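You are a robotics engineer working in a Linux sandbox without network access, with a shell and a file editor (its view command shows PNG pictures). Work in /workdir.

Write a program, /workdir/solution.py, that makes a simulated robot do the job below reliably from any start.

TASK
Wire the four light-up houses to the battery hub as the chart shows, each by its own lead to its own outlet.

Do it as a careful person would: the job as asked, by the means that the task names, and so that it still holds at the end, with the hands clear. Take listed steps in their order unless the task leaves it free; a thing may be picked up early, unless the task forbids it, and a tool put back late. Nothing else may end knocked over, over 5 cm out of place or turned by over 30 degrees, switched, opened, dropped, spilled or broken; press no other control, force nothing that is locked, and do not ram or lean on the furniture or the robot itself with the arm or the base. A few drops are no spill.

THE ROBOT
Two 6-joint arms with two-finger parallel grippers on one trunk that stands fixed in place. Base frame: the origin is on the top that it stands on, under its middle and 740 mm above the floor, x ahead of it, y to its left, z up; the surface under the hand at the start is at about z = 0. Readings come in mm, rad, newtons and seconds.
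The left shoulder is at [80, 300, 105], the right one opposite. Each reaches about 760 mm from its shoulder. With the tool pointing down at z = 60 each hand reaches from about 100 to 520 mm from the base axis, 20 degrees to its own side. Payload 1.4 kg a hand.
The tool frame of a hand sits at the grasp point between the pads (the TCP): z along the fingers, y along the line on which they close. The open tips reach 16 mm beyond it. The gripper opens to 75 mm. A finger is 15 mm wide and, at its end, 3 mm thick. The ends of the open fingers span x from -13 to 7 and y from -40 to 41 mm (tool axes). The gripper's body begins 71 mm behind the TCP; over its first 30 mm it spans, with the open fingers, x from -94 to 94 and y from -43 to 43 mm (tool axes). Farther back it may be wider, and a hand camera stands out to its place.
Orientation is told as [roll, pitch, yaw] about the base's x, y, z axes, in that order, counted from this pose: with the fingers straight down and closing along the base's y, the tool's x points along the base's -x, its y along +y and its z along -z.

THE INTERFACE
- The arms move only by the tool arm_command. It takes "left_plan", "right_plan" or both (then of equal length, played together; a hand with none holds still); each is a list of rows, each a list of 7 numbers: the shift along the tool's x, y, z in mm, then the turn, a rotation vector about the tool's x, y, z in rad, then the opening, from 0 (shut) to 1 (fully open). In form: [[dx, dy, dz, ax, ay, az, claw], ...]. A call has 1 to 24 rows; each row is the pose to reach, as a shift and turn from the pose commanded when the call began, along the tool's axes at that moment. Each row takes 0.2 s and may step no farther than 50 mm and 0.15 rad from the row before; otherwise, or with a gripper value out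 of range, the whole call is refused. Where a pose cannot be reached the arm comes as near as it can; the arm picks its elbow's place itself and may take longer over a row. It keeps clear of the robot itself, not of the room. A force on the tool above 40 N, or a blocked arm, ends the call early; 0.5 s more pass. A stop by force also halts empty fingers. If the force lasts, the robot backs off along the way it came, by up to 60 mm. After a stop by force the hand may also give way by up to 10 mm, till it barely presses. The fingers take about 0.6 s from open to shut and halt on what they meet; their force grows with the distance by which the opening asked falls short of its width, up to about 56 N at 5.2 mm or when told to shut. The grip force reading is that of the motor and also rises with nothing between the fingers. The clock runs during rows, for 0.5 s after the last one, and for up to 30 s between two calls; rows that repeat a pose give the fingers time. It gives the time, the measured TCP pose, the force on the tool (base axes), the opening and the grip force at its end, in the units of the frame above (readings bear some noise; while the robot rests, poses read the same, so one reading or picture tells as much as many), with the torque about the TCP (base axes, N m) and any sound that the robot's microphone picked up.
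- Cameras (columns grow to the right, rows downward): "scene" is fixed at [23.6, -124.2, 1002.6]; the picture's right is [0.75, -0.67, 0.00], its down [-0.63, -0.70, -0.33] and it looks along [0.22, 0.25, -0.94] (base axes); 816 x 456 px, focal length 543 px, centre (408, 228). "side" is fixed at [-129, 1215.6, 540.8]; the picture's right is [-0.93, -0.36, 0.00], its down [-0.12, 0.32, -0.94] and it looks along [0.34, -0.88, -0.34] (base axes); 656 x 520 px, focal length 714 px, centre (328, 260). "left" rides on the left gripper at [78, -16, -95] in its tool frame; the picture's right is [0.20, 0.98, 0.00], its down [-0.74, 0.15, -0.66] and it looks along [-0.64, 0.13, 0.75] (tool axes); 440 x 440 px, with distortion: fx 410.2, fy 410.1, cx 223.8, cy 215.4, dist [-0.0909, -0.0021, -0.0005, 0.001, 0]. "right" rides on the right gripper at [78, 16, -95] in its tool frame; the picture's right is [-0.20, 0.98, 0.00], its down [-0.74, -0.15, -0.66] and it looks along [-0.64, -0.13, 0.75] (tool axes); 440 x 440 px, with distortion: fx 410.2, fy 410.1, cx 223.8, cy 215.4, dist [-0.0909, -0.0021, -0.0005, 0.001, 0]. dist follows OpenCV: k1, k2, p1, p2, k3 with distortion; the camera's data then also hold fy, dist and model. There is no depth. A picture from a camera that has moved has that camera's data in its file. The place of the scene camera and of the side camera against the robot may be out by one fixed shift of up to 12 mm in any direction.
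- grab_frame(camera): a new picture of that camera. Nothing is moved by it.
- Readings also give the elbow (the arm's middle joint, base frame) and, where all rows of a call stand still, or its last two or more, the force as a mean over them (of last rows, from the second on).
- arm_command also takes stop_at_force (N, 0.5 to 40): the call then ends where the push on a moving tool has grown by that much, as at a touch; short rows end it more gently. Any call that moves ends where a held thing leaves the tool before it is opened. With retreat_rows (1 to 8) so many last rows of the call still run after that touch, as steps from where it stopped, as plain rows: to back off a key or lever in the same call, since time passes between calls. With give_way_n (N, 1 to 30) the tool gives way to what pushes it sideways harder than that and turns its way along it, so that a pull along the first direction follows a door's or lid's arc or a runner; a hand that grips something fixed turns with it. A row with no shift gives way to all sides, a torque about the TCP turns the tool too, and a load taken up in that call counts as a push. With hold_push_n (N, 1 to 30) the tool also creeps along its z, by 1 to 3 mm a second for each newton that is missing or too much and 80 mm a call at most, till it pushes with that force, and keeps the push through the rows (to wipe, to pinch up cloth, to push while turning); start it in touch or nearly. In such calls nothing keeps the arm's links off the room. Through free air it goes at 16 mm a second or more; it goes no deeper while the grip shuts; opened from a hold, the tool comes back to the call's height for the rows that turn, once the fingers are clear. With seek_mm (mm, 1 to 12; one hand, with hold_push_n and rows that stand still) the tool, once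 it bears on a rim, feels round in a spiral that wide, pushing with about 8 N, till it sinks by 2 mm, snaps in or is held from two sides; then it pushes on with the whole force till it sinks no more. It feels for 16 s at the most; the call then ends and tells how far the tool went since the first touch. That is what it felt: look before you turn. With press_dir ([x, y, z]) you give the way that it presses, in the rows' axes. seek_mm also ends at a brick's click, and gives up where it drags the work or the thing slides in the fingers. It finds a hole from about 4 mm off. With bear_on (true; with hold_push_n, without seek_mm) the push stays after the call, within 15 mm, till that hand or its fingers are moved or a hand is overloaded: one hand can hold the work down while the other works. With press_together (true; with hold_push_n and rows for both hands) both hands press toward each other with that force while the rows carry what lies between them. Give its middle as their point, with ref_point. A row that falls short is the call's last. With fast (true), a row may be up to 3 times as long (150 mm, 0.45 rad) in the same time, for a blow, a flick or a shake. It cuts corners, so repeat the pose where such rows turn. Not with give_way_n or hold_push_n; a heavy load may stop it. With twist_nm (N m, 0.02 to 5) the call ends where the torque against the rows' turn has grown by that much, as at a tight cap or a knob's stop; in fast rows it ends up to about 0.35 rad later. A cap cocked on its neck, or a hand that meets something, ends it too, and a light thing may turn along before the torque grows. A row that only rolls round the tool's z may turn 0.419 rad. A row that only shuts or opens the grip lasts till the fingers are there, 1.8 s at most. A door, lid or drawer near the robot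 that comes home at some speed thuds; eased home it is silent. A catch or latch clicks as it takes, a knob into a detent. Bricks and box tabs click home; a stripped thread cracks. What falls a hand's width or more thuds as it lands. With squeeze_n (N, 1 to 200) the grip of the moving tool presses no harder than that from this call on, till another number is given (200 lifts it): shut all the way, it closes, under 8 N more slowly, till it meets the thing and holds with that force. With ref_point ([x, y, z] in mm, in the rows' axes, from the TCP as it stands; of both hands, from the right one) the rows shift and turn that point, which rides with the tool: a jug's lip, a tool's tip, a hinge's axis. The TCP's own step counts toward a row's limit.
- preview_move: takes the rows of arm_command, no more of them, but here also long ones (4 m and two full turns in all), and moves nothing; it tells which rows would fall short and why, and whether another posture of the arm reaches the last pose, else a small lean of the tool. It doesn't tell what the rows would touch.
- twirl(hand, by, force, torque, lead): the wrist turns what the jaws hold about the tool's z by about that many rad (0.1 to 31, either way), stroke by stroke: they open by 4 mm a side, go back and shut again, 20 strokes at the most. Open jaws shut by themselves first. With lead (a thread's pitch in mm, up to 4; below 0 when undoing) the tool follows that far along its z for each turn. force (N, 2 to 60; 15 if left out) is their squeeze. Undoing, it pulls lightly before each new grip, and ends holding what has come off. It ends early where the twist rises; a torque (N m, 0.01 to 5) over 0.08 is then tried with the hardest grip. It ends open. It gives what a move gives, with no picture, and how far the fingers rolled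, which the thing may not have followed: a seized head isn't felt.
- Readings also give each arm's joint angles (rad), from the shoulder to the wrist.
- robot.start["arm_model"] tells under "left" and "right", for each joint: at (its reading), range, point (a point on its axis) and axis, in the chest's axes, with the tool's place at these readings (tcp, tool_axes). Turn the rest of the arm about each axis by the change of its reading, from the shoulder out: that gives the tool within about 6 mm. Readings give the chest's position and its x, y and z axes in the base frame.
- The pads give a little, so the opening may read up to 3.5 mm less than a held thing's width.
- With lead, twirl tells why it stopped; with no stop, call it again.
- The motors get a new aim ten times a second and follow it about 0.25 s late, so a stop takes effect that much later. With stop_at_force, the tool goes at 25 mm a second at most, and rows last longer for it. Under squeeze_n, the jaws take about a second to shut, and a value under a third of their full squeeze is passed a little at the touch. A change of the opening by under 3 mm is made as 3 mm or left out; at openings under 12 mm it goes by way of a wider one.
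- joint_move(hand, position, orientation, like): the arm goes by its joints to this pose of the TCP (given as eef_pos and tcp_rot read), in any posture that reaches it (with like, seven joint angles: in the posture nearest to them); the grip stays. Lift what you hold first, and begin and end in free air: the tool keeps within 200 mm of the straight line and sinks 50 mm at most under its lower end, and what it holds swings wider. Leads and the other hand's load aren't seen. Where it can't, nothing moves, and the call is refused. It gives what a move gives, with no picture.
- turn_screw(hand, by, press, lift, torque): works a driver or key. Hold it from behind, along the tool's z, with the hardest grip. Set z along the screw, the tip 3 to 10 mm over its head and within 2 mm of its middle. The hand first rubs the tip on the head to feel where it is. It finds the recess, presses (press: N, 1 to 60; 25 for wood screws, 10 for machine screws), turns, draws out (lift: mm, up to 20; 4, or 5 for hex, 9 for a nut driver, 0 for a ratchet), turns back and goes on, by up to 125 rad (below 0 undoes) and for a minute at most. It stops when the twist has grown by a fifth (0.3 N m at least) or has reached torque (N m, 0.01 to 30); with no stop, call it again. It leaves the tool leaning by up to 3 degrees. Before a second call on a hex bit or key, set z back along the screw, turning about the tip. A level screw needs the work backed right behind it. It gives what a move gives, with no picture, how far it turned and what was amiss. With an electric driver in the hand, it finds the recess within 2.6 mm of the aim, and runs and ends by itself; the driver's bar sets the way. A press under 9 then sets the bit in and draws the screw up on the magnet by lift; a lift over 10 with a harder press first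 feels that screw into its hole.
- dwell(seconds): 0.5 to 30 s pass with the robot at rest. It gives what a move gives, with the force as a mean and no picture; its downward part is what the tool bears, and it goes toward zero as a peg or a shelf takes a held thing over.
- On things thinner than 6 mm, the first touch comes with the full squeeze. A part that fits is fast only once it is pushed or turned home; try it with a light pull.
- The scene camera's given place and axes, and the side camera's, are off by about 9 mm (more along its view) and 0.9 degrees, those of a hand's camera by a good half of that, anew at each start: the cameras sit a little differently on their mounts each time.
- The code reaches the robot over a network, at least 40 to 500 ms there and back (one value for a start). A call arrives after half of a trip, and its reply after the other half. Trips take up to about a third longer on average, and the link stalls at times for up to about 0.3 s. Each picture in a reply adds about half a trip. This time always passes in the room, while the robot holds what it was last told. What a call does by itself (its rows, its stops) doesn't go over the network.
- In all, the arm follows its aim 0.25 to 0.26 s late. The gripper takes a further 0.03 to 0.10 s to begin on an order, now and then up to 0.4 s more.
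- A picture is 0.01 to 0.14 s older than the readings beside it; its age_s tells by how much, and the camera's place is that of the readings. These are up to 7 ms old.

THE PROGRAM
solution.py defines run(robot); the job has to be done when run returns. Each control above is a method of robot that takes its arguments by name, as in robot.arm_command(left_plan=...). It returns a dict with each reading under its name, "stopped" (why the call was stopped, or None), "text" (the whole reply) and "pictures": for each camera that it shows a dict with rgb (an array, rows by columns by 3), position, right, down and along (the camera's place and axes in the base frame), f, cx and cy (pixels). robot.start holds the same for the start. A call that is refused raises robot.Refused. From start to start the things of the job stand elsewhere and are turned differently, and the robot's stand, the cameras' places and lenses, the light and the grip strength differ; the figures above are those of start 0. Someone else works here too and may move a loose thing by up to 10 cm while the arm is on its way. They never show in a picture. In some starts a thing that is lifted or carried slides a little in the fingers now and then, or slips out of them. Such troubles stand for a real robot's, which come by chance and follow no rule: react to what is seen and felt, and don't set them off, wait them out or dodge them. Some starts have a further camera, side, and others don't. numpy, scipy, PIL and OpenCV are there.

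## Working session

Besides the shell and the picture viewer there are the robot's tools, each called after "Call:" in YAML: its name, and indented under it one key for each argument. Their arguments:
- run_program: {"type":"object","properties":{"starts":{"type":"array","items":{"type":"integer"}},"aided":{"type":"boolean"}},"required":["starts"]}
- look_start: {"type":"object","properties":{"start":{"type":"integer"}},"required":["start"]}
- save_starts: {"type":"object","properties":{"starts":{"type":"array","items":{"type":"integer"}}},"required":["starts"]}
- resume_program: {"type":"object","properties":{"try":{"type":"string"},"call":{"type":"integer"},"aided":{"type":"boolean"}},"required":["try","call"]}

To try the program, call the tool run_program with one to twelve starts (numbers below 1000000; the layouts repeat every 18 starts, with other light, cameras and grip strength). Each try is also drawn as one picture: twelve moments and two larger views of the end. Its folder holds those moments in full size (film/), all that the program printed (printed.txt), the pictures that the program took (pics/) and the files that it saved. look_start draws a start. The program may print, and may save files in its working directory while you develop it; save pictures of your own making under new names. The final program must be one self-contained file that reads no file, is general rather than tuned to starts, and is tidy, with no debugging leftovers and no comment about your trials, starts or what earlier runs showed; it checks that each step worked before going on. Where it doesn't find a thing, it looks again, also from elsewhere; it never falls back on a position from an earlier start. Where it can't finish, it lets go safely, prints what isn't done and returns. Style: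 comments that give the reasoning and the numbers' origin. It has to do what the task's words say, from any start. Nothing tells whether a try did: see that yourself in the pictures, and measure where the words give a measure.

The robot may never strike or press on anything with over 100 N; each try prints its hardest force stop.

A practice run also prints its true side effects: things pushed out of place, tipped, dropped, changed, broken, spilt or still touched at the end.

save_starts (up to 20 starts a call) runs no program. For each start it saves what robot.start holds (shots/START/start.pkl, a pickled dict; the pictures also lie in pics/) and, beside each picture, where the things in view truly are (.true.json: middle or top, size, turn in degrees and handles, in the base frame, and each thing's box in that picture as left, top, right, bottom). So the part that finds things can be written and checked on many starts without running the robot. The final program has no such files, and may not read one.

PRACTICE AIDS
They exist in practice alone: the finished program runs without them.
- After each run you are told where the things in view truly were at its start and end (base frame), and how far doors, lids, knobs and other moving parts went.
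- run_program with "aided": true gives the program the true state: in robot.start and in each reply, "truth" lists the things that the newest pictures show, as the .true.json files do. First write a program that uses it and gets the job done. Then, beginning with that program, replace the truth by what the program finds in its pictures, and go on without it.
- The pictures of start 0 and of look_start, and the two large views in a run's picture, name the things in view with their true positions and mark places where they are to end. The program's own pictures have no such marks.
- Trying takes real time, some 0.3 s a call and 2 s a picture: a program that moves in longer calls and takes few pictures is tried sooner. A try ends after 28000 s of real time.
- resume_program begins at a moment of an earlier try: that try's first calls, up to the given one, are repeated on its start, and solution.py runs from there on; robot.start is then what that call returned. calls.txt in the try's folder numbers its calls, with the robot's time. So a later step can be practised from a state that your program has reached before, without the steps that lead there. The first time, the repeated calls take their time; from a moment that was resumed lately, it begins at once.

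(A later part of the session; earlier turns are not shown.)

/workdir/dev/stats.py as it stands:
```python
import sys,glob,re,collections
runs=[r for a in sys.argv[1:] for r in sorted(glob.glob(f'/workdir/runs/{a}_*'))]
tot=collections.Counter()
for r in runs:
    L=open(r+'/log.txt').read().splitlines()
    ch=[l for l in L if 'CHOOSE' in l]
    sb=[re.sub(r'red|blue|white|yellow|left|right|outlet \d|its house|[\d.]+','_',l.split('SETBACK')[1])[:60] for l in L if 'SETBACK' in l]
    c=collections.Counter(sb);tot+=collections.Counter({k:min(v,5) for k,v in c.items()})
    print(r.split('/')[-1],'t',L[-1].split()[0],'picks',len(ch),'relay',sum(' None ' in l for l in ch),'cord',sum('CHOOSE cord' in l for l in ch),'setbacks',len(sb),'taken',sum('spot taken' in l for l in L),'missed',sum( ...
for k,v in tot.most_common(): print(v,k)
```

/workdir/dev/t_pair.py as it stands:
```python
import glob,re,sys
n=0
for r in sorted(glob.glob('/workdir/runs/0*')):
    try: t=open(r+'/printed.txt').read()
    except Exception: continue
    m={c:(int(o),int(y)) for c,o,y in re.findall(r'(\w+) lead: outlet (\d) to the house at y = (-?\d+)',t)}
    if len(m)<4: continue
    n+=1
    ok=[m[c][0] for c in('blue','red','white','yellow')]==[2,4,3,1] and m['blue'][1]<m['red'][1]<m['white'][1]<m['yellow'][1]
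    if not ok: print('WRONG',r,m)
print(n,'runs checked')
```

Call:
run_program:
  starts: [104,105,106,107,108,109,110,111,112,113,114,115]

```text
start 104: the program ran to its end; ended at 3056 s after 1810 calls; force stops 0; side effects: none; picture: runs/040_start104/film.png
truly, at the start (base frame, mm): yellow lead middle [181.0, 209.0, 2.0]; yellow plug middle [234.0, 347.0, 8.0], turned -123.0 degrees; yellow plug middle [265.0, 311.0, 8.0], turned -101.0 degrees; white lead middle [374.0, 521.0, 2.0]; white plug middle [317.0, 394.0, 8.0], turned -120.0 degrees; white plug middle [363.0, 386.0, 8.0], turned -126.0 degrees; red lead middle [285.0, 66.0, 2.0]; red plug middle [313.0, 211.0, 8.0], turned -104.0 degrees; red plug middle [349.0, 182.0, 8.0], turned -120.0 degrees; blue lead middle [150.0, 563.0, 2.0]; blue plug middle [190.0, 421.0, 8.0], turned -69.0 degrees; blue plug middle [224.0, 454.0, 8.0], turned -72.0 degrees; gingham village house middle [322.0, -232.0, 53.0], turned -94.0 degrees; street board middle [463.0, -400.0, 16.0], turned -90.0 degrees; checked village house middle [250.0, -232.0, 53.0], turned -91.0 degrees; gold deer middle [410.0, -142.0, 28.0], turned -95.0 degrees
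truly, at the end (base frame, mm): yellow lead middle [336.0, 493.0, 19.0]; yellow plug middle [411.0, 700.0, 32.0], turned 109.0 degrees; yellow plug middle [411.0, 360.0, 32.0], turned 26.0 degrees; white lead middle [335.0, 440.0, 15.0]; white plug middle [411.0, 600.0, 32.0], turned -126.0 degrees; white plug middle [411.0, 280.0, 32.0], turned -114.0 degrees; red lead middle [292.0, 351.0, 10.0]; red plug middle [411.0, 500.0, 32.0], turned 77.0 degrees; red plug middle [411.0, 240.0, 32.0], turned 18.0 degrees; blue lead middle [332.0, 262.0, 19.0]; blue plug middle [411.0, 320.0, 32.0], turned -107.0 degrees; blue plug middle [411.0, 90.0, 32.0], turned -96.0 degrees; green brush tree middle [250.0, -450.0, 43.0], turned -90.0 degrees; picket fence middle [255.0, -523.0, 19.0], turned -86.0 degrees; green brush tree middle [325.0, -448.0, 43.0], turned -90.0 degrees; picket fence middle [325.0, -518.0, 19.0], turned -93.0 degrees
low lead lies over its own plug
setback: the yellow lead lies over its own plug
setback: the yellow cord is not where it seemed to be
setback: no hand can get at the yellow cord
setback: the yellow lead lies over its own plug
setback: the yellow plug needs another grip
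setback on the way to a look: the left arm was held up: row 6 (row 6: the arm would meet the robot's body; short by 14.0 mm and 0.07 rad)
setback on the way to a look: the left arm was held up: row 6 (row 6: the arm would meet the robot's body; short by 11.0 mm and 0.052 rad)
setback: the yellow lead lies over its own plug
setback: the yellow lead lies over its own plug
setback on the way to a look: the left arm was held up: row 6 (row 6: the arm would meet the robot's body; short by 6.0 mm and 0.035 rad)
setback on the way to a look: the left arm was held up: row 2 (row 2: the arm would meet the robot's body; short by 4.0 mm and 0.087 rad)
setback on the way to a look: the left arm was held up: row 5 (row 5: the arm would meet the robot's body; short by 15.0 mm and 0.0 rad)
setback on the way to a look: the left arm was held up: row 2 (row 2: the arm would meet the robot's body; short by 9.0 mm and 0.07 rad)
setback on the way to a look: the left arm was held up: row 7 (row 7: the arm would meet the robot's body; short by 4.0 mm and 0.0 rad)
setback on the way to a look: the left arm was held up: row 3 (row 3: the arm would meet the robot's body; short by 3.0 mm and 0.017 rad)
setback: no hand can get at the yellow cord
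setback: the yellow plug needs another grip
setback on the way to a look: the left arm was held up: row 6 (row 6: the arm would meet the robot's body; short by 8.0 mm and 0.035 rad)
setback on the way to a look: the left arm was held up: row 2 (row 2: the arm would meet the robot's body; short by 5.0 mm and 0.035 rad)
setback on the way to a look: the left arm was held up: row 1 (row 1: the arm would meet the robot's body; short by 11.0 mm and 0.017 rad)
setback on the way to a look: the left arm was held up: row 1 (row 1: the arm would meet the robot's body; short by 6.0 mm and 0.017 rad)
setback on the way to a look: the left arm was held up: row 7 (row 7: the arm would meet the robot's body; short by 6.0 mm and 0.035 rad)
setback: a pose is out of reach
setback: the yellow plug is no longer where it was
setback: the yellow lead lies over its own plug
setback: another cord hangs on the yellow plug
setback: the yellow plug is no longer where it was
all eight plugs are home

start 105: the program ran to its end; ended at 842 s after 508 calls; force stops 0; side effects: none; picture: runs/040_start105/film.png
truly, at the start (base frame, mm): yellow lead middle [165.0, -121.0, 2.0]; yellow plug middle [194.0, 24.0, 8.0], turned -113.0 degrees; yellow plug middle [230.0, -6.0, 8.0], turned -92.0 degrees; white lead middle [324.0, 324.0, 4.0]; white plug middle [322.0, 172.0, 8.0], turned 8.0 degrees; white plug middle [376.0, 204.0, 8.0], turned -36.0 degrees; red lead middle [287.0, -198.0, 2.0]; red plug middle [363.0, -71.0, 8.0], turned -123.0 degrees; red plug middle [387.0, -111.0, 8.0], turned -140.0 degrees; blue lead middle [277.0, 240.0, 3.0]; blue plug middle [247.0, 95.0, 8.0], turned -151.0 degrees; blue plug middle [292.0, 110.0, 8.0], turned -161.0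 degrees; tall turned pedestal middle [405.0, -355.0, 36.0], turned 0.0 degrees; lamp post middle [490.0, -348.0, 41.0], turned 0.0 degrees; short turned pedestal middle [330.0, -365.0, 26.0], turned 0.0 degrees; gold deer middle [410.0, -442.0, 28.0], turned -95.0 degrees
truly, at the end (base frame, mm): yellow lead middle [310.0, 225.0, 10.0]; yellow plug middle [411.0, 400.0, 32.0], turned 56.0 degrees; yellow plug middle [411.0, 60.0, 32.0], turned -40.0 degrees; white lead middle [311.0, 138.0, 12.0]; white plug middle [411.0, -20.0, 32.0], turned 124.0 degrees; white plug middle [411.0, 300.0, 32.0], turned -157.0 degrees; red lead middle [325.0, 67.0, 12.0]; red plug middle [411.0, -60.0, 32.0], turned -67.0 degrees; red plug middle [411.0, 200.0, 32.0], turned 10.0 degrees; blue lead middle [339.0, -38.0, 18.0]; blue plug middle [411.0, -210.0, 32.0], turned 172.0 degrees; blue plug middle [411.0, 20.0, 32.0], turned 45.0 degrees; checked village house middle [250.0, -532.0, 53.0], turned -91.0 degrees; gingham village house middle [322.0, -532.0, 53.0], turned -94.0 degrees; snow roof middle [252.0, -395.0, 24.0], turned -87.0 degrees; short turned pedestal middle [330.0, -442.0, 26.0], turned 0.0 degrees
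blue lead: outlet 2 to the house at y = -204
red lead: outlet 4 to the house at y = 203
white lead: outlet 3 to the house at y = 304
yellow lead: outlet 1 to the house at y = 404
setback: the blue lead lies over its own plug
all eight plugs are home

start 106: the program ran to its end; ended at 858 s after 556 calls; force stops 0; side effects: none; picture: runs/040_start106/film.png
truly, at the start (base frame, mm): yellow lead middle [290.0, -161.0, 3.0]; yellow plug middle [185.0, -57.0, 8.0], turned -122.0 degrees; yellow plug middle [230.0, -43.0, 8.0], turned -122.0 degrees; white lead middle [302.0, 275.0, 2.0]; white plug middle [316.0, 126.0, 8.0], turned -54.0 degrees; white plug middle [345.0, 163.0, 8.0], turned -63.0 degrees; red lead middle [287.0, -201.0, 4.0]; red plug middle [321.0, -59.0, 8.0], turned -104.0 degrees; red plug middle [358.0, -89.0, 8.0], turned -121.0 degrees; blue lead middle [229.0, 335.0, 2.0]; blue plug middle [213.0, 189.0, 8.0], turned -91.0 degrees; blue plug middle [256.0, 206.0, 8.0], turned -94.0 degrees; tall turned pedestal middle [405.0, -355.0, 36.0], turned 0.0 degrees; lamp post middle [490.0, -348.0, 41.0], turned 0.0 degrees; short turned pedestal middle [330.0, -365.0, 26.0], turned 0.0 degrees; gold deer middle [410.0, -442.0, 28.0], turned -95.0 degrees
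truly, at the end (base frame, mm): yellow lead middle [325.0, 201.0, 14.0]; yellow plug middle [411.0, 400.0, 32.0], turned 35.0 degrees; yellow plug middle [411.0, 60.0, 32.0], turned 67.0 degrees; white lead middle [305.0, 141.0, 10.0]; white plug middle [411.0, -20.0, 32.0], turned -169.0 degrees; white plug middle [411.0, 300.0, 32.0], turned -127.0 degrees; red lead middle [322.0, 77.0, 15.0]; red plug middle [411.0, -60.0, 32.0], turned 84.0 degrees; red plug middle [411.0, 200.0, 32.0], turned 66.0 degrees; blue lead middle [334.0, -42.0, 17.0]; blue plug middle [411.0, 20.0, 32.0], turned -108.0 degrees; blue plug middle [411.0, -210.0, 32.0], turned 122.0 degrees; checked village house middle [250.0, -532.0, 53.0], turned -91.0 degrees; gingham village house middle [322.0, -532.0, 53.0], turned -94.0 degrees; snow roof middle [252.0, -395.0, 24.0], turned -87.0 degrees; short turned pedestal middle [330.0, -442.0, 26.0], turned 0.0 degrees
blue lead: outlet 2 to the house at y = -209
red lead: outlet 4 to the house at y = 201
white lead: outlet 3 to the house at y = 301
yellow lead: outlet 1 to the house at y = 402
setback: the white plug is no longer where it was
setback: the red plug is no longer where it was
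setback: the red plug is no longer where it was
setback: the blue plug needs another grip
all eight plugs are home

start 107: the program ran to its end; ended at 908 s after 556 calls; force stops 0; side effects: none; picture: runs/040_start107/film.png
truly, at the start (base frame, mm): yellow lead middle [274.0, -184.0, 2.0]; yellow plug middle [203.0, -54.0, 8.0], turned 37.0 degrees; yellow plug middle [250.0, -54.0, 8.0], turned 52.0 degrees; white lead middle [340.0, 306.0, 2.0]; white plug middle [314.0, 161.0, 8.0], turned -106.0 degrees; white plug middle [358.0, 175.0, 8.0], turned -89.0 degrees; red lead middle [248.0, -226.0, 4.0]; red plug middle [308.0, -94.0, 8.0], turned -126.0 degrees; red plug middle [342.0, -129.0, 8.0], turned -139.0 degrees; blue lead middle [266.0, 190.0, 2.0]; blue plug middle [241.0, 49.0, 8.0], turned -110.0 degrees; blue plug middle [287.0, 56.0, 8.0], turned -114.0 degrees; tall turned pedestal middle [405.0, -355.0, 36.0], turned 0.0 degrees; lamp post middle [490.0, -348.0, 41.0], turned 0.0 degrees; short turned pedestal middle [330.0, -365.0, 26.0], turned 0.0 degrees; gold deer middle [410.0, -442.0, 28.0], turned -95.0 degrees
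truly, at the end (base frame, mm): yellow lead middle [312.0, 223.0, 11.0]; yellow plug middle [411.0, 400.0, 32.0], turned 35.0 degrees; yellow plug middle [411.0, 60.0, 32.0], turned -86.0 degrees; white lead middle [304.0, 140.0, 11.0]; white plug middle [411.0, -20.0, 32.0], turned 110.0 degrees; white plug middle [411.0, 300.0, 32.0], turned -117.0 degrees; red lead middle [291.0, 64.0, 11.0]; red plug middle [411.0, 200.0, 32.0], turned 52.0 degrees; red plug middle [411.0, -60.0, 32.0], turned -65.0 degrees; blue lead middle [339.0, -109.0, 15.0]; blue plug middle [411.0, 20.0, 32.0], turned -115.0 degrees; blue plug middle [411.0, -210.0, 32.0], turned 98.0 degrees; checked village house middle [250.0, -532.0, 53.0], turned -91.0 degrees; gingham village house middle [322.0, -532.0, 53.0], turned -94.0 degrees; snow roof middle [252.0, -395.0, 24.0], turned -87.0 degrees; short turned pedestal middle [330.0, -442.0, 26.0], turned 0.0 degrees
blue lead: outlet 2 to the house at y = -207
red lead: outlet 4 to the house at y = 202
white lead: outlet 3 to the house at y = 302
yellow lead: outlet 1 to the house at y = 403
setback: the red plug is no longer where it was
setback: the red lead lies over its own plug
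setback: the blue plug needs another grip
all eight plugs are home

start 108: the program ran to its end; ended at 1952 s after 1198 calls; force stops 0; side effects: none; picture: runs/040_start108/film.png
truly, at the start (base frame, mm): yellow lead middle [343.0, -20.0, 4.0]; yellow plug middle [265.0, 111.0, 8.0], turned 140.0 degrees; yellow plug middle [318.0, 104.0, 8.0], turned -110.0 degrees; white lead middle [290.0, 341.0, 2.0]; white plug middle [333.0, 200.0, 8.0], turned -78.0 degrees; white plug middle [366.0, 233.0, 8.0], turned -62.0 degrees; red lead middle [363.0, -56.0, 3.0]; red plug middle [356.0, 86.0, 8.0], turned -89.0 degrees; red plug middle [398.0, 75.0, 8.0], turned 49.0 degrees; blue lead middle [162.0, 408.0, 2.0]; blue plug middle [210.0, 269.0, 8.0], turned -66.0 degrees; blue plug middle [242.0, 303.0, 8.0], turned -69.0 degrees; tall turned pedestal middle [405.0, -255.0, 36.0], turned 0.0 degrees; gold deer middle [410.0, -342.0, 28.0], turned -95.0 degrees; short turned pedestal middle [330.0, -265.0, 26.0], turned 0.0 degrees; short turned pedestal middle [330.0, -342.0, 26.0], turned 0.0 degrees
truly, at the end (base frame, mm): yellow lead middle [336.0, 296.0, 13.0]; yellow plug middle [411.0, 160.0, 32.0], turned -91.0 degrees; yellow plug middle [410.0, 499.0, 32.0], turned 23.0 degrees; white lead middle [351.0, 233.0, 17.0]; white plug middle [411.0, 400.0, 32.0], turned 91.0 degrees; white plug middle [411.0, 80.0, 32.0], turned 113.0 degrees; red lead middle [305.0, 180.0, 12.0]; red plug middle [411.0, 40.0, 32.0], turned 17.0 degrees; red plug middle [411.0, 300.0, 32.0], turned 94.0 degrees; blue lead middle [341.0, 76.0, 16.0]; blue plug middle [411.0, -110.0, 32.0], turned -90.0 degrees; blue plug middle [411.0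, 120.0, 32.0], turned -136.0 degrees; checked village house middle [250.0, -432.0, 53.0], turned -91.0 degrees; gingham village house middle [322.0, -432.0, 53.0], turned -94.0 degrees; short turned pedestal middle [330.0, -342.0, 26.0], turned 0.0 degrees; green brush tree middle [250.0, -650.0, 43.0], turned -90.0 degrees
blue lead: outlet 2 to the house at y = -108
red lead: outlet 4 to the house at y = 305
white lead: outlet 3 to the house at y = 405
yellow lead: outlet 1 to the house at y = 506
setback: the blue plug needs another grip
setback: the red plug is no longer where it was
setback: the yellow plug is no longer where it was
setback: the yellow plug is no longer where it was
setback: the red plug is no longer where it was
setback: the red plug is no longer where it was
setback: the red lead lies over its own plug
setback: a cord holds the left hand back
setback: a cord holds the left hand back
setback: the red plug is no longer where it was
setback: the red lead lies over its own plug
setback: the red plug is held by its upper edge only
setback: the fingers missed the red cord
all eight plugs are home

start 109: the program ran to its end; ended at 767 s after 511 calls; force stops 0; side effects: none; picture: runs/040_start109/film.png
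truly, at the start (base frame, mm): yellow lead middle [330.0, -153.0, 3.0]; yellow plug middle [220.0, -53.0, 8.0], turned -140.0 degrees; yellow plug middle [265.0, -42.0, 8.0], turned -96.0 degrees; white lead middle [382.0, 233.0, 2.0]; white plug middle [316.0, 113.0, 8.0], turned -127.0 degrees; white plug middle [360.0, 99.0, 8.0], turned -140.0 degrees; red lead middle [363.0, -141.0, 4.0]; red plug middle [357.0, 6.0, 8.0], turned -167.0 degrees; red plug middle [396.0, -14.0, 8.0], turned -171.0 degrees; blue lead middle [212.0, 220.0, 2.0]; blue plug middle [153.0, 85.0, 8.0], turned -108.0 degrees; blue plug middle [200.0, 89.0, 8.0], turned -111.0 degrees; tall turned pedestal middle [405.0, -355.0, 36.0], turned 0.0 degrees; lamp post middle [490.0, -348.0, 41.0], turned 0.0 degrees; short turned pedestal middle [330.0, -365.0, 26.0], turned 0.0 degrees; gold deer middle [410.0, -442.0, 28.0], turned -95.0 degrees
truly, at the end (base frame, mm): yellow lead middle [325.0, 203.0, 11.0]; yellow plug middle [411.0, 400.0, 32.0], turned 19.0 degrees; yellow plug middle [411.0, 60.0, 32.0], turned -1.0 degrees; white lead middle [350.0, 166.0, 14.0]; white plug middle [411.0, 300.0, 32.0], turned -98.0 degrees; white plug middle [411.0, -20.0, 32.0], turned -112.0 degrees; red lead middle [303.0, 91.0, 13.0]; red plug middle [411.0, 200.0, 32.0], turned 24.0 degrees; red plug middle [411.0, -60.0, 32.0], turned 76.0 degrees; blue lead middle [290.0, -76.0, 9.0]; blue plug middle [411.0, -210.0, 32.0], turned 137.0 degrees; blue plug middle [411.0, 20.0, 32.0], turned -98.0 degrees; checked village house middle [250.0, -532.0, 53.0], turned -91.0 degrees; gingham village house middle [322.0, -532.0, 53.0], turned -94.0 degrees; snow roof middle [252.0, -395.0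, 24.0], turned -87.0 degrees; short turned pedestal middle [330.0, -442.0, 26.0], turned 0.0 degrees
blue lead: outlet 2 to the house at y = -202
red lead: outlet 4 to the house at y = 208
white lead: outlet 3 to the house at y = 309
yellow lead: outlet 1 to the house at y = 411
all eight plugs are home

start 110: the program ran to its end; ended at 1241 s after 814 calls; force stops 0; side effects: none; picture: runs/040_start110/film.png
truly, at the start (base frame, mm): yellow lead middle [158.0, -63.0, 2.0]; yellow plug middle [178.0, 84.0, 8.0], turned -109.0 degrees; yellow plug middle [215.0, 56.0, 8.0], turned -88.0 degrees; white lead middle [370.0, 280.0, 3.0]; white plug middle [306.0, 155.0, 8.0], turned -119.0 degrees; white plug middle [352.0, 148.0, 8.0], turned -108.0 degrees; red lead middle [298.0, -97.0, 2.0]; red plug middle [326.0, 48.0, 8.0], turned -104.0 degrees; red plug middle [363.0, 18.0, 8.0], turned -120.0 degrees; blue lead middle [372.0, 378.0, 2.0]; blue plug middle [340.0, 234.0, 8.0], turned -99.0 degrees; blue plug middle [385.0, 247.0, 8.0], turned -102.0 degrees; tall turned pedestal middle [405.0, -305.0, 36.0], turned 0.0 degrees; short turned pedestal middle [330.0, -315.0, 26.0], turned 0.0 degrees; lamp post middle [490.0, -298.0, 41.0], turned 0.0 degrees; gold deer middle [410.0, -392.0, 28.0], turned -95.0 degrees
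truly, at the end (base frame, mm): yellow lead middle [356.0, 284.0, 15.0]; yellow plug middle [411.0, 110.0, 32.0], turned -89.0 degrees; yellow plug middle [411.0, 450.0, 32.0], turned 64.0 degrees; white lead middle [375.0, 226.0, 26.0]; white plug middle [410.0, 350.0, 32.0], turned -123.0 degrees; white plug middle [411.0, 30.0, 32.0], turned 101.0 degrees; red lead middle [298.0, 131.0, 20.0]; red plug middle [411.0, 250.0, 32.0], turned 60.0 degrees; red plug middle [411.0, -10.0, 32.0], turned 90.0 degrees; blue lead middle [309.0, -44.0, 11.0]; blue plug middle [411.0, 70.0, 32.0], turned 157.0 degrees; blue plug middle [411.0, -160.0, 32.0], turned 101.0 degrees; checked village house middle [250.0, -482.0, 53.0], turned -91.0 degrees; gingham village house middle [322.0, -482.0, 53.0], turned -94.0 degrees; short turned pedestal middle [330.0, -392.0, 26.0], turned 0.0 degrees; snow roof middle [252.0, -345.0, 24.0], turned -87.0 degrees
blue lead: outlet 2 to the house at y = -165
red lead: outlet 4 to the house at y = 247
white lead: outlet 3 to the house at y = 348
yellow lead: outlet 1 to the house at y = 448
setback: the blue plug is no longer where it was
setback: the blue plug is no longer where it was
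setback: the white plug is no longer where it was
setback: the white plug is no longer where it was
setback: the white plug did not find its house
setback: the white plug is no longer where it was
setback: the white lead lies over its own plug
setback: the white lead lies over its own plug
setback: the yellow lead lies over its own plug
setback: the yellow plug is no longer where it was
setback: the red plug is no longer where it was
all eight plugs are home

start 111: the program ran to its end; ended at 970 s after 646 calls; force stops 0; side effects: none; picture: runs/040_start111/film.png
truly, at the start (base frame, mm): yellow lead middle [180.0, -104.0, 2.0]; yellow plug middle [237.0, 32.0, 8.0], turned -125.0 degrees; yellow plug middle [267.0, -5.0, 8.0], turned -103.0 degrees; white lead middle [312.0, 206.0, 3.0]; white plug middle [315.0, 62.0, 8.0], turned -82.0 degrees; white plug middle [356.0, 84.0, 8.0], turned -73.0 degrees; red lead middle [361.0, -146.0, 2.0]; red plug middle [322.0, -3.0, 8.0], turned -77.0 degrees; red plug middle [367.0, -14.0, 8.0], turned -93.0 degrees; blue lead middle [283.0, 344.0, 2.0]; blue plug middle [244.0, 201.0, 8.0], turned -100.0 degrees; blue plug middle [290.0, 212.0, 8.0], turned -116.0 degrees; tall turned pedestal middle [405.0, -355.0, 36.0], turned 0.0 degrees; lamp post middle [490.0, -348.0, 41.0], turned 0.0 degrees; short turned pedestal middle [330.0, -365.0, 26.0], turned 0.0 degrees; gold deer middle [410.0, -442.0, 28.0], turned -95.0 degrees
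truly, at the end (base frame, mm): yellow lead middle [339.0, 218.0, 10.0]; yellow plug middle [411.0, 60.0, 32.0], turned 9.0 degrees; yellow plug middle [411.0, 400.0, 32.0], turned 32.0 degrees; white lead middle [352.0, 141.0, 20.0]; white plug middle [411.0, 300.0, 32.0], turned -93.0 degrees; white plug middle [411.0, -20.0, 32.0], turned -91.0 degrees; red lead middle [339.0, 64.0, 14.0]; red plug middle [411.0, 200.0, 32.0], turned 47.0 degrees; red plug middle [411.0, -60.0, 32.0], turned -109.0 degrees; blue plug middle [411.0, 20.0, 32.0], turned -160.0 degrees; checked village house middle [250.0, -532.0, 53.0], turned -91.0 degrees; gingham village house middle [322.0, -532.0, 53.0], turned -94.0 degrees; snow roof middle [252.0, -395.0, 24.0], turned -87.0 degrees; short turned pedestal middle [330.0, -442.0, 26.0], turned 0.0 degrees; short turned pedestal middle [330.0, -365.0, 26.0], turned 0.0 degrees; gold deer middle [410.0, -442.0, 28.0], turned -95.0 degrees
blue lead: outlet 2 to the house at y = -207
red lead: outlet 4 to the house at y = 203
white lead: outlet 3 to the house at y = 304
yellow lead: outlet 1 to the house at y = 404
setback: the yellow plug is no longer where it was
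setback: another cord hangs on the yellow plug
setback: the yellow plug needs another grip
setback: the red plug is no longer where it was
setback: the red plug is no longer where it was
all eight plugs are home

start 112: the program ran to its end; ended at 1015 s after 589 calls; force stops 0; side effects: none; picture: runs/040_start112/film.png
truly, at the start (base frame, mm): yellow lead middle [315.0, -165.0, 3.0]; yellow plug middle [220.0, -53.0, 8.0], turned -49.0 degrees; yellow plug middle [265.0, -43.0, 8.0], turned -62.0 degrees; white lead middle [287.0, 194.0, 2.0]; white plug middle [233.0, 57.0, 8.0], turned -117.0 degrees; white plug middle [279.0, 63.0, 8.0], turned -100.0 degrees; red lead middle [358.0, -71.0, 2.0]; red plug middle [348.0, 76.0, 8.0], turned -109.0 degrees; red plug middle [390.0, 57.0, 8.0], turned -75.0 degrees; blue lead middle [257.0, 361.0, 2.0]; blue plug middle [209.0, 222.0, 8.0], turned -104.0 degrees; blue plug middle [255.0, 229.0, 8.0], turned -107.0 degrees; tall turned pedestal middle [405.0, -355.0, 36.0], turned 0.0 degrees; lamp post middle [490.0, -348.0, 41.0], turned 0.0 degrees; short turned pedestal middle [330.0, -365.0, 26.0], turned 0.0 degrees; gold deer middle [410.0, -442.0, 28.0], turned -95.0 degrees
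truly, at the end (base frame, mm): yellow lead middle [310.0, 226.0, 10.0]; yellow plug middle [411.0, 400.0, 32.0], turned 17.0 degrees; yellow plug middle [411.0, 60.0, 32.0], turned -41.0 degrees; white lead middle [343.0, 146.0, 28.0]; white plug middle [411.0, 300.0, 32.0], turned 156.0 degrees; white plug middle [411.0, -20.0, 32.0], turned 90.0 degrees; red lead middle [329.0, 70.0, 12.0]; red plug middle [411.0, -60.0, 32.0], turned 64.0 degrees; red plug middle [411.0, 200.0, 32.0], turned 76.0 degrees; blue lead middle [287.0, -84.0, 11.0]; blue plug middle [411.0, -210.0, 32.0], turned 129.0 degrees; blue plug middle [411.0, 20.0, 32.0], turned -151.0 degrees; checked village house middle [250.0, -532.0, 53.0], turned -91.0 degrees; gingham village house middle [322.0, -532.0, 53.0], turned -94.0 degrees; snow roof middle [252.0, -395.0, 24.0], turned -87.0 degrees; short turned pedestal middle [330.0, -442.0, 26.0], turned 0.0 degrees
blue lead: outlet 2 to the house at y = -210
red lead: outlet 4 to the house at y = 200
white lead: outlet 3 to the house at y = 300
yellow lead: outlet 1 to the house at y = 401
setback: the yellow plug is no longer where it was
setback: the red lead lies over its own plug
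setback: the red plug is no longer where it was
setback: the blue lead lies over its own plug
setback: the blue plug is no longer where it was
all eight plugs are home

start 113: the program ran to its end; ended at 1397 s after 815 calls; force stops 0; side effects: none; picture: runs/040_start113/film.png
truly, at the start (base frame, mm): yellow lead middle [283.0, -59.0, 2.0]; yellow plug middle [321.0, 83.0, 8.0], turned -117.0 degrees; yellow plug middle [355.0, 51.0, 8.0], turned -95.0 degrees; white lead middle [350.0, 310.0, 2.0]; white plug middle [308.0, 169.0, 8.0], turned -112.0 degrees; white plug middle [354.0, 178.0, 8.0], turned -95.0 degrees; red lead middle [348.0, -256.0, 2.0]; red plug middle [335.0, -119.0, 8.0], turned -96.0 degrees; red plug middle [381.0, -130.0, 8.0], turned -89.0 degrees; blue lead middle [236.0, 222.0, 2.0]; blue plug middle [151.0, 101.0, 8.0], turned -120.0 degrees; blue plug middle [198.0, 96.0, 8.0], turned -123.0 degrees; tall turned pedestal middle [405.0, -355.0, 36.0], turned 0.0 degrees; lamp post middle [490.0, -348.0, 41.0], turned 0.0 degrees; short turned pedestal middle [330.0, -365.0, 26.0], turned 0.0 degrees; gold deer middle [410.0, -442.0, 28.0], turned -95.0 degrees
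truly, at the end (base frame, mm): yellow lead middle [351.0, 193.0, 22.0]; yellow plug middle [411.0, 60.0, 32.0], turned -23.0 degrees; yellow plug middle [411.0, 399.0, 32.0], turned 90.0 degrees; white lead middle [304.0, 139.0, 10.0]; white plug middle [411.0, -20.0, 32.0], turned -112.0 degrees; white plug middle [411.0, 300.0, 32.0], turned -173.0 degrees; red lead middle [307.0, 37.0, 12.0]; red plug middle [411.0, 200.0, 32.0], turned 59.0 degrees; red plug middle [411.0, -60.0, 32.0], turned -71.0 degrees; blue lead middle [357.0, -14.0, 22.0]; blue plug middle [411.0, -209.0, 32.0], turned 90.0 degrees; blue plug middle [411.0, 20.0, 32.0], turned -91.0 degrees; checked village house middle [250.0, -532.0, 53.0], turned -91.0 degrees; gingham village house middle [322.0, -532.0, 53.0], turned -94.0 degrees; snow roof middle [252.0, -395.0, 24.0], turned -87.0 degrees; short turned pedestal middle [330.0, -442.0, 26.0], turned 0.0 degrees
blue lead: outlet 2 to the house at y = -206
red lead: outlet 4 to the house at y = 205
white lead: outlet 3 to the house at y = 306
yellow lead: outlet 1 to the house at y = 407
setback: the red plug is no longer where it was
setback: the red lead lies over its own plug
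setback: a cord holds the right hand back
setback: the red lead lies over its own plug
setback: the yellow lead lies over its own plug
setback: the yellow plug is no longer where it was
setback: the yellow lead lies over its own plug
setback: the blue plug is no longer where it was
all eight plugs are home

start 114: the program ran to its end; ended at 1128 s after 739 calls; force stops 0; side effects: none; picture: runs/040_start114/film.png
truly, at the start (base frame, mm): yellow lead middle [313.0, -120.0, 3.0]; yellow plug middle [333.0, 23.0, 8.0], turned -68.0 degrees; yellow plug middle [374.0, 0.0, 8.0], turned 24.0 degrees; white lead middle [388.0, 266.0, 2.0]; white plug middle [338.0, 137.0, 8.0], turned -118.0 degrees; white plug middle [384.0, 131.0, 8.0], turned -125.0 degrees; red lead middle [366.0, -199.0, 2.0]; red plug middle [322.0, -58.0, 8.0], turned 89.0 degrees; red plug middle [368.0, -67.0, 8.0], turned -89.0 degrees; blue lead middle [217.0, 313.0, 2.0]; blue plug middle [250.0, 169.0, 8.0], turned -72.0 degrees; blue plug middle [286.0, 200.0, 8.0], turned -74.0 degrees; tall turned pedestal middle [405.0, -355.0, 36.0], turned 0.0 degrees; lamp post middle [490.0, -348.0, 41.0], turned 0.0 degrees; short turned pedestal middle [330.0, -365.0, 26.0], turned 0.0 degrees; gold deer middle [410.0, -442.0, 28.0], turned -95.0 degrees
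truly, at the end (base frame, mm): yellow lead middle [348.0, 237.0, 23.0]; yellow plug middle [411.0, 400.0, 32.0], turned 43.0 degrees; yellow plug middle [411.0, 60.0, 32.0], turned -55.0 degrees; white lead middle [350.0, 165.0, 13.0]; white plug middle [411.0, 300.0, 32.0], turned -91.0 degrees; white plug middle [411.0, -20.0, 32.0], turned -42.0 degrees; red lead middle [294.0, 48.0, 9.0]; red plug middle [411.0, 200.0, 32.0], turned 55.0 degrees; red plug middle [411.0, -60.0, 32.0], turned -28.0 degrees; blue lead middle [334.0, -111.0, 12.0]; blue plug middle [411.0, 20.0, 32.0], turned -103.0 degrees; blue plug middle [411.0, -210.0, 32.0], turned 44.0 degrees; checked village house middle [250.0, -532.0, 53.0], turned -91.0 degrees; gingham village house middle [322.0, -532.0, 53.0], turned -94.0 degrees; snow roof middle [252.0, -395.0, 24.0], turned -87.0 degrees; short turned pedestal middle [330.0, -442.0, 26.0], turned 0.0 degrees
blue lead: outlet 2 to the house at y = -211
red lead: outlet 4 to the house at y = 198
white lead: outlet 3 to the house at y = 298
yellow lead: outlet 1 to the house at y = 398
setback: the yellow plug is no longer where it was
setback: the yellow lead lies over its own plug
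setback: the yellow lead lies over its own plug
setback: the yellow plug is held by its upper edge only
setback: the yellow plug is no longer where it was
setback: the blue lead lies over its own plug
setback: the blue plug is no longer where it was
all eight plugs are home

start 115: the program ran to its end; ended at 1051 s after 667 calls; force stops 0; side effects: none; picture: runs/040_start115/film.png
truly, at the start (base frame, mm): yellow lead middle [233.0, -113.0, 2.0]; yellow plug middle [209.0, 33.0, 8.0], turned -93.0 degrees; yellow plug middle [253.0, 17.0, 8.0], turned -71.0 degrees; white lead middle [353.0, 255.0, 2.0]; white plug middle [353.0, 108.0, 8.0], turned -95.0 degrees; white plug middle [394.0, 130.0, 8.0], turned -79.0 degrees; red lead middle [371.0, -164.0, 2.0]; red plug middle [351.0, -18.0, 8.0], turned -85.0 degrees; red plug middle [395.0, -34.0, 8.0], turned -101.0 degrees; blue lead middle [262.0, 298.0, 2.0]; blue plug middle [247.0, 151.0, 8.0], turned -91.0 degrees; blue plug middle [290.0, 169.0, 8.0], turned -94.0 degrees; tall turned pedestal middle [405.0, -355.0, 36.0], turned 0.0 degrees; lamp post middle [490.0, -348.0, 41.0], turned 0.0 degrees; short turned pedestal middle [330.0, -365.0, 26.0], turned 0.0 degrees; gold deer middle [410.0, -442.0, 28.0], turned -95.0 degrees
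truly, at the end (base frame, mm): yellow lead middle [308.0, 226.0, 11.0]; yellow plug middle [411.0, 400.0, 32.0], turned 83.0 degrees; yellow plug middle [411.0, 60.0, 32.0], turned -34.0 degrees; white lead middle [334.0, 137.0, 13.0]; white plug middle [411.0, 300.0, 32.0], turned -106.0 degrees; white plug middle [411.0, -20.0, 32.0], turned 90.0 degrees; red lead middle [324.0, 80.0, 13.0]; red plug middle [411.0, -60.0, 32.0], turned -85.0 degrees; red plug middle [411.0, 200.0, 32.0], turned 75.0 degrees; blue lead middle [335.0, -113.0, 10.0]; blue plug middle [411.0, 20.0, 32.0], turned 143.0 degrees; blue plug middle [411.0, -209.0, 32.0], turned 132.0 degrees; checked village house middle [250.0, -532.0, 53.0], turned -91.0 degrees; gingham village house middle [322.0, -532.0, 53.0], turned -94.0 degrees; snow roof middle [252.0, -395.0, 24.0], turned -87.0 degrees; short turned pedestal middle [330.0, -442.0, 26.0], turned 0.0 degrees
blue lead: outlet 2 to the house at y = -208
red lead: outlet 4 to the house at y = 203
white lead: outlet 3 to the house at y = 305
yellow lead: outlet 1 to the house at y = 405
setback: the red lead lies over its own plug
setback: the red lead lies over its own plug
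all eight plugs are home
```

```bash
cd /workdir; python3 dev/t_pair.py; python3 dev/stats.py 040 | cut -c1-110; grep "inspect blue" runs/040_start111/log.txt | tail -3; grep -E "CHOOSE|lay at|SETBACK|NOTE|inspect" runs/040_start104/log.txt | grep -v "in look" | cut -c1-135 | tail -120
```

```text
WRONG /workdir/runs/038_start82 {'blue': (2, -213), 'red': (4, 401), 'white': (3, 198), 'yellow': (1, 300)}
117 runs checked
040_start104 t 3056 picks 41 relay 15 cord 7 setbacks 45 taken 0 missed 1 hang 1 all eight plugs are home
040_start105 t 842 picks 13 relay 4 cord 0 setbacks 1 taken 0 missed 1 hang 0 all eight plugs are home
040_start106 t 858 picks 17 relay 5 cord 0 setbacks 4 taken 0 missed 0 hang 1 all eight plugs are home
040_start107 t 908 picks 16 relay 5 cord 1 setbacks 3 taken 0 missed 0 hang 0 all eight plugs are home
040_start108 t 1952 picks 40 relay 24 cord 4 setbacks 13 taken 0 missed 2 hang 2 all eight plugs are home
040_start109 t 767 picks 13 relay 5 cord 0 setbacks 0 taken 0 missed 0 hang 0 all eight plugs are home
040_start110 t 1241 picks 28 relay 12 cord 1 setbacks 11 taken 1 missed 0 hang 0 all eight plugs are home
040_start111 t 970 picks 20 relay 9 cord 0 setbacks 5 taken 1 missed 1 hang 1 all eight plugs are home
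040_start112 t 1015 picks 19 relay 9 cord 0 setbacks 5 taken 0 missed 0 hang 0 all eight plugs are home
040_start113 t 1396 picks 27 relay 15 cord 3 setbacks 8 taken 0 missed 1 hang 0 all eight plugs are home
040_start114 t 1128 picks 22 relay 9 cord 1 setbacks 7 taken 1 missed 0 hang 0 all eight plugs are home
040_start115 t 1051 picks 18 relay 7 cord 1 setbacks 2 taken 0 missed 0 hang 0 all eight plugs are home
31  the _ plug is no longer where it was
23  the _ lead lies over its own plug
8  the _ plug needs another grip
5  in look the _ arm was held up: row _ (row _: the arm would 
4  no hand can get at the _ cord
3  the _ cord is not where it seemed to be
3  a cord holds the _ hand back
2  another cord hangs on the _ plug
2  the _ plug is held by its upper edge only
1  a pose is out of reach
1  the fingers missed the _ cord
1  the _ plug did not find _
  444 v86    inspect blue its house [0.9 -0.  -0.4] [-3.1 -0.  -1.7] support 1.0 97 inside 1.0
  951 v215   inspect blue its house [-0.   0.3 -0.3] [-2.4  0.1 -1.7] support 1.0 82 inside 1.0
  954 v216   inspect blue outlet 2 [-0.1  0.   0.3] [0.6  0.3 -0. ] support 1.0 86 inside 1.0
  191 v36  CHOOSE white [362. 377.   4] -120 left tilt 0.3 turned True lean 0 open 34 None 4.5
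  218 v41    lay at [340.  300.    7.5] -69
  230 v43  CHOOSE white [340. 301.   9] -102 left tilt 0.1 turned False lean 0 open 34 None 4.0
  255 v48    lay at [340.  260.    7.5] -52
  267 v50  CHOOSE white [337. 268.   9] -89 left tilt 0.5 turned False lean 0 open 34 outlet 3 1.3
  306 v63    inspect white outlet 3 [0.2 -0.1  0.5] [-0.8  0.1 -0.3] support 1.0 94 inside 1.0
  306 v63  CHOOSE white [315. 365.   9] -89 left tilt 0.1 turned False lean 0 open 34 None 4.1
  313 v64  SETBACK the white plug is no longer where it was
  324 v66  CHOOSE white [304. 304.   6] -35 left tilt 0.5 turned False lean 0 open 34 its house 1.9
  372 v79    inspect white its house [0.3  0.1 -0. ] [0.4 0.2 0.7] support 1.0 90 inside 1.0
  372 v79  NOTE orders [('ryb', 1.2), ('yrb', 1.2), ('rby', 6.3), ('ybr', 9.5)]
  372 v79  CHOOSE blue [188. 411.   9] -69 left tilt -0.15 turned False lean 0 open 34 None 5.2
  389 v84    lay at [180.  520.    7.5] 0
  405 v86  CHOOSE red [351. 171.   6] 71 left tilt 0.5 turned False lean 0 open 34 outlet 4 0.5
  455 v103   inspect red outlet 4 [-0.3 -0.1  0.4] [-0.7 -0.4 -0.2] support 1.0 93 inside 1.0
  455 v103 CHOOSE red [310. 202.   8] 71 left tilt 0.5 turned False lean 0 open 34 its house 1.5
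  461 v104 SETBACK the red lead lies over its own plug
  461 v104 NOTE no grip [[314,215, 6], 9)]
  472 v106 CHOOSE cord red end [286. 208.   3] at [193.  99.   3] to [300.   80.    7.5] left tilt 0.3 turned False lean 0 open 17
  486 v112 NOTE pinched 2.2
  502 v114 CHOOSE red [332. 260.   5] 43 left tilt 0.5 turned False lean 0.15 open 26 its house 2.5
  508 v115 NOTE cords [10. 11] landing -10
  551 v129   inspect red its house [1.9  0.4 -0.6] [4.1 1.1 1.1] support 0.94 94 inside 1.0
  551 v129 NOTE orders [('yb', 0.0), ('by', 5.1)]
  551 v129 CHOOSE yellow [236. 212.   8] 40 left tilt 0.5 turned False lean 0 open 34 outlet 1 1.6
  558 v130 SETBACK the yellow plug is no longer where it was
  561 v131 NOTE no grip [[225,299, 8], 39), [237,285, 8], 51)]
  609 v143 NOTE no grip [[225,298, 9], 39), [238,286, 8], 50)]
  689 v155 NOTE no grip []
  700 v158 CHOOSE cord yellow end [208. 135.   3] at [193. 116.   3] to [300.   80.    7.5] left tilt 0.3 turned True lean 0 open 17
  715 v159 SETBACK the yellow cord is not where it seemed to be
  935 v202 SETBACK no hand can get at the yellow cord
  948 v205 CHOOSE yellow [225. 298.   8] 40 left tilt 0.5 turned False lean 0 open 34 outlet 1 3.8
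  956 v206 SETBACK the yellow plug needs another grip
  956 v206 NOTE no grip [[226,298, 7], 40), [238,285, 7], 51)]
 1009 v219 NOTE no grip [[225,298, 8], 40), [237,285, 7], 51)]
 1057 v231 NOTE no grip [[225,299, 8], 39), [238,286, 8], 50)]
 1285 v267 SETBACK no hand can get at the yellow cord
 1315 v271 NOTE orders [('yb', 0.0), ('by', 2.5)]
 1315 v271 CHOOSE yellow [226. 295.   8] 40 left tilt 0.5 turned False lean 0 open 34 None 4.4
 1322 v272 SETBACK the yellow lead lies over its own plug
 1338 v275 CHOOSE yellow [223. 298.   7] 40 left tilt 0.3 turned False lean 0 open 34 None 4.5
 1345 v276 SETBACK the yellow plug needs another grip
 1345 v276 NOTE no grip [[225,296, 7], 39), [238,284, 7], 51)]
 1345 v276 CHOOSE blue [180. 518.   5] 1 left tilt 0.5 turned False lean 0 open 34 outlet 2 2.2
 1395 v289   inspect blue outlet 2 [-0.4 -0.1  0.5] [0.6 -0.3 -0.5] support 1.0 96 inside 1.0
 1395 v289 CHOOSE blue [201. 445.   6] -58 left tilt 0.1 turned False lean 0 open 34 None 4.9
 1401 v290 SETBACK the blue plug is no longer where it was
 1401 v290 CHOOSE blue [249. 455.   7] 30 left tilt 0.3 turned False lean 0 open 34 None 4.4
 1408 v291 NOTE cords [12. 13] landing 0
 1420 v296   lay at [200.  520.    7.5] 34
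 1434 v298 CHOOSE blue [200. 521.   7] 64 left tilt 0.5 turned False lean 0 open 34 its house 3.4
 1481 v311   inspect blue its house [1.3  0.3 -0.5] [3.5 0.4 1.2] support 0.95 93 inside 1.0
 1481 v311 NOTE orders [('y', 0.0)]
 1481 v311 NOTE no grip [[225,296, 7], 39), [238,284, 7], 51)]
 1521 v319 CHOOSE cord yellow end [243. 202.   3] at [202. 143.   3] to [180.   40.    7.5] left tilt 0.5 turned True lean 0 open 17
 1528 v320 SETBACK the yellow cord is not where it seemed to be
 1543 v323 CHOOSE yellow [240. 287.   9] 51 left tilt 0.5 turned False lean 0 open 34 outlet 1 1.5
 1548 v324 SETBACK the yellow lead lies over its own plug
 1573 v330 CHOOSE yellow [228. 303.  10] 40 left tilt 0.5 turned False lean 0 open 26 outlet 1 2.5
 1582 v331 SETBACK the yellow lead lies over its own plug
 1610 v337 NOTE no grip []
 1613 v338 CHOOSE cord yellow end [266. 245.   3] at [217. 192.   3] to [180.   80.    7.5] left tilt 0.3 turned True lean 0 open 17
 1627 v339 SETBACK the yellow cord is not where it seemed to be
 1871 v388 SETBACK no hand can get at the yellow cord
 1890 v391 NOTE no grip []
 1930 v402 CHOOSE yellow [227. 302.  10] 39 left tilt -0.15 turned False lean 0 open 34 None 5.8
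 1937 v403 SETBACK the yellow lead lies over its own plug
 1974 v409 CHOOSE yellow [225. 301.  10] 40 left tilt -0.15 turned False lean 0.15 open 26 None 6.7
 1979 v410 SETBACK the yellow plug needs another grip
 1979 v410 NOTE no grip [[238,286, 8], 50), [227,299, 8], 39)]
 2050 v426 NOTE orders [('y', 0.0)]
 2072 v429 CHOOSE yellow [231. 303.   7] 41 left tilt 0.5 turned False lean 0 open 34 outlet 1 1.5
 2077 v430 SETBACK the yellow lead lies over its own plug
 2080 v431 NOTE no grip [[240,286, 8], 50), [229,300, 8], 40)]
 2132 v446 CHOOSE yellow [228. 303.   8] 40 left tilt 0.5 turned False lean 0 open 34 outlet 1 1.8
 2140 v447 SETBACK the yellow lead lies over its own plug
 2169 v453 NOTE no grip []
 2414 v510 SETBACK no hand can get at the yellow cord
 2426 v513 CHOOSE yellow [228. 301.  10] 40 left tilt 0.5 turned False lean 0.15 open 26 outlet 1 3.8
 2432 v514 SETBACK the yellow plug needs another grip
 2432 v514 NOTE no grip [[239,286, 9], 51), [228,299, 9], 40)]
 2494 v524 NOTE no grip [[240,286, 6], 50), [228,299, 8], 40)]
 2537 v536 NOTE no grip [[241,289, 7], 50), [230,302, 7], 40)]
 2612 v552 NOTE orders [('y', 0.0)]
 2634 v555 NOTE no grip [[226,301, 8], 40), [242,289, 9], 51)]
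 2653 v560 CHOOSE cord yellow end [254. 254.   3] at [201. 206.   3] to [180.  100.    7.5] left tilt 0.3 turned False lean 0 open 17
 2678 v568 NOTE pinched 2.9
 2679 v568 SETBACK a pose is out of reach
 2698 v572 NOTE no grip [[229,301, 8], 41), [241,288, 7], 52)]
 2735 v579 CHOOSE cord yellow end [128. 137.   3] at [144. 154.   3] to [200.   60.    7.5] left tilt 0.3 turned False lean 0 open 17
 2753 v586 NOTE pinched 2.2
 2775 v590 CHOOSE yellow [263. 286.   8] 66 left tilt 0.5 turned False lean 0 open 34 outlet 1 3.4
 2783 v591 SETBACK the yellow plug is no longer where it was
 2788 v592 CHOOSE yellow [262. 254.   7] 68 left tilt 0.5 turned False lean 0.3 open 26 outlet 1 3.5
 2794 v593 SETBACK the yellow lead lies over its own plug
 2804 v596 CHOOSE cord yellow end [251. 255.   3] at [200. 174.   3] to [180.   60.    7.5] left tilt 0.3 turned False lean 0 open 17
 2822 v603 NOTE pinched 2.9
 2837 v604 CHOOSE yellow [291. 193.   5] 63 left tilt 0.1 turned False lean 0 open 34 None 4.8
 2846 v605 NOTE cords [12. 13] landing -5
 2867 v612 NOTE hanging {'blue'} 6
 2873 v613 SETBACK another cord hangs on the yellow plug
 2885 v615 CHOOSE yellow [296. 228.  10] 69 left tilt 0.5 turned False lean -0.3 open 26 outlet 1 3.9
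 2931 v629   inspect yellow outlet 1 [-0.2 -0.4  0.5] [-1.  -0.9  0.3] support 1.0 91 inside 1.0
 2931 v629 CHOOSE yellow [229. 182.   8] 54 left tilt 0.5 turned False lean 0 open 34 its house 3.3
 2938 v630 SETBACK the yellow plug is no longer where it was
 2938 v630 CHOOSE yellow [189. 223.   9] 81 left tilt 0.1 turned False lean 0 open 34 None 5.0
 2944 v631 NOTE cords [12. 13] landing 0
 2957 v635   lay at [180.  460.    7.5] 103
 2977 v637 CHOOSE yellow [185. 447.  10] 105 left tilt 0.5 turned False lean 0 open 34 its house 4.6
 3015 v648 NOTE missed [0.7 3.7 1.6]
 3035 v657   inspect yellow its house [1.9  0.4 -0.5] [0.3 1.3 0.5] support 0.97 88 inside 1.0
 3042 v658   inspect blue its house [0.2  0.7 -0.4] [3.4  1.  -0.7] support 0.98 83 inside 1.0
 3045 v659   inspect blue outlet 2 [-0.5 -0.2  0.3] [0.9 0.  0.3] support 0.99 85 inside 1.0
 3045 v659   inspect red outlet 4 [0.3  0.1 -0. ] [1.8 0.7 0. ] support 0.99 87 inside 1.0
 3045 v659   inspect white outlet 3 [-0.2  0.2  0.5] [1.  -0.2 -0.7] support 1.0 85 inside 1.0
 3045 v659   inspect yellow outlet 1 [0.1 -0.3  0.3] [-1.1 -0.8  0.4] support 0.99 82 inside 1.0
 3048 v660   inspect red its house [0.5 -0.3 -0.6] [0.4 0.4 0.9] support 1.0 83 inside 1.0
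 3050 v661   inspect white its house [0.3 -0.1 -0.1] [0.4 0.4 1. ] support 1.0 80 inside 1.0
 3053 v662   inspect yellow its house [1.7  0.4 -0.4] [1.1 1.4 0.6] support 1.0 72 inside 1.0
```

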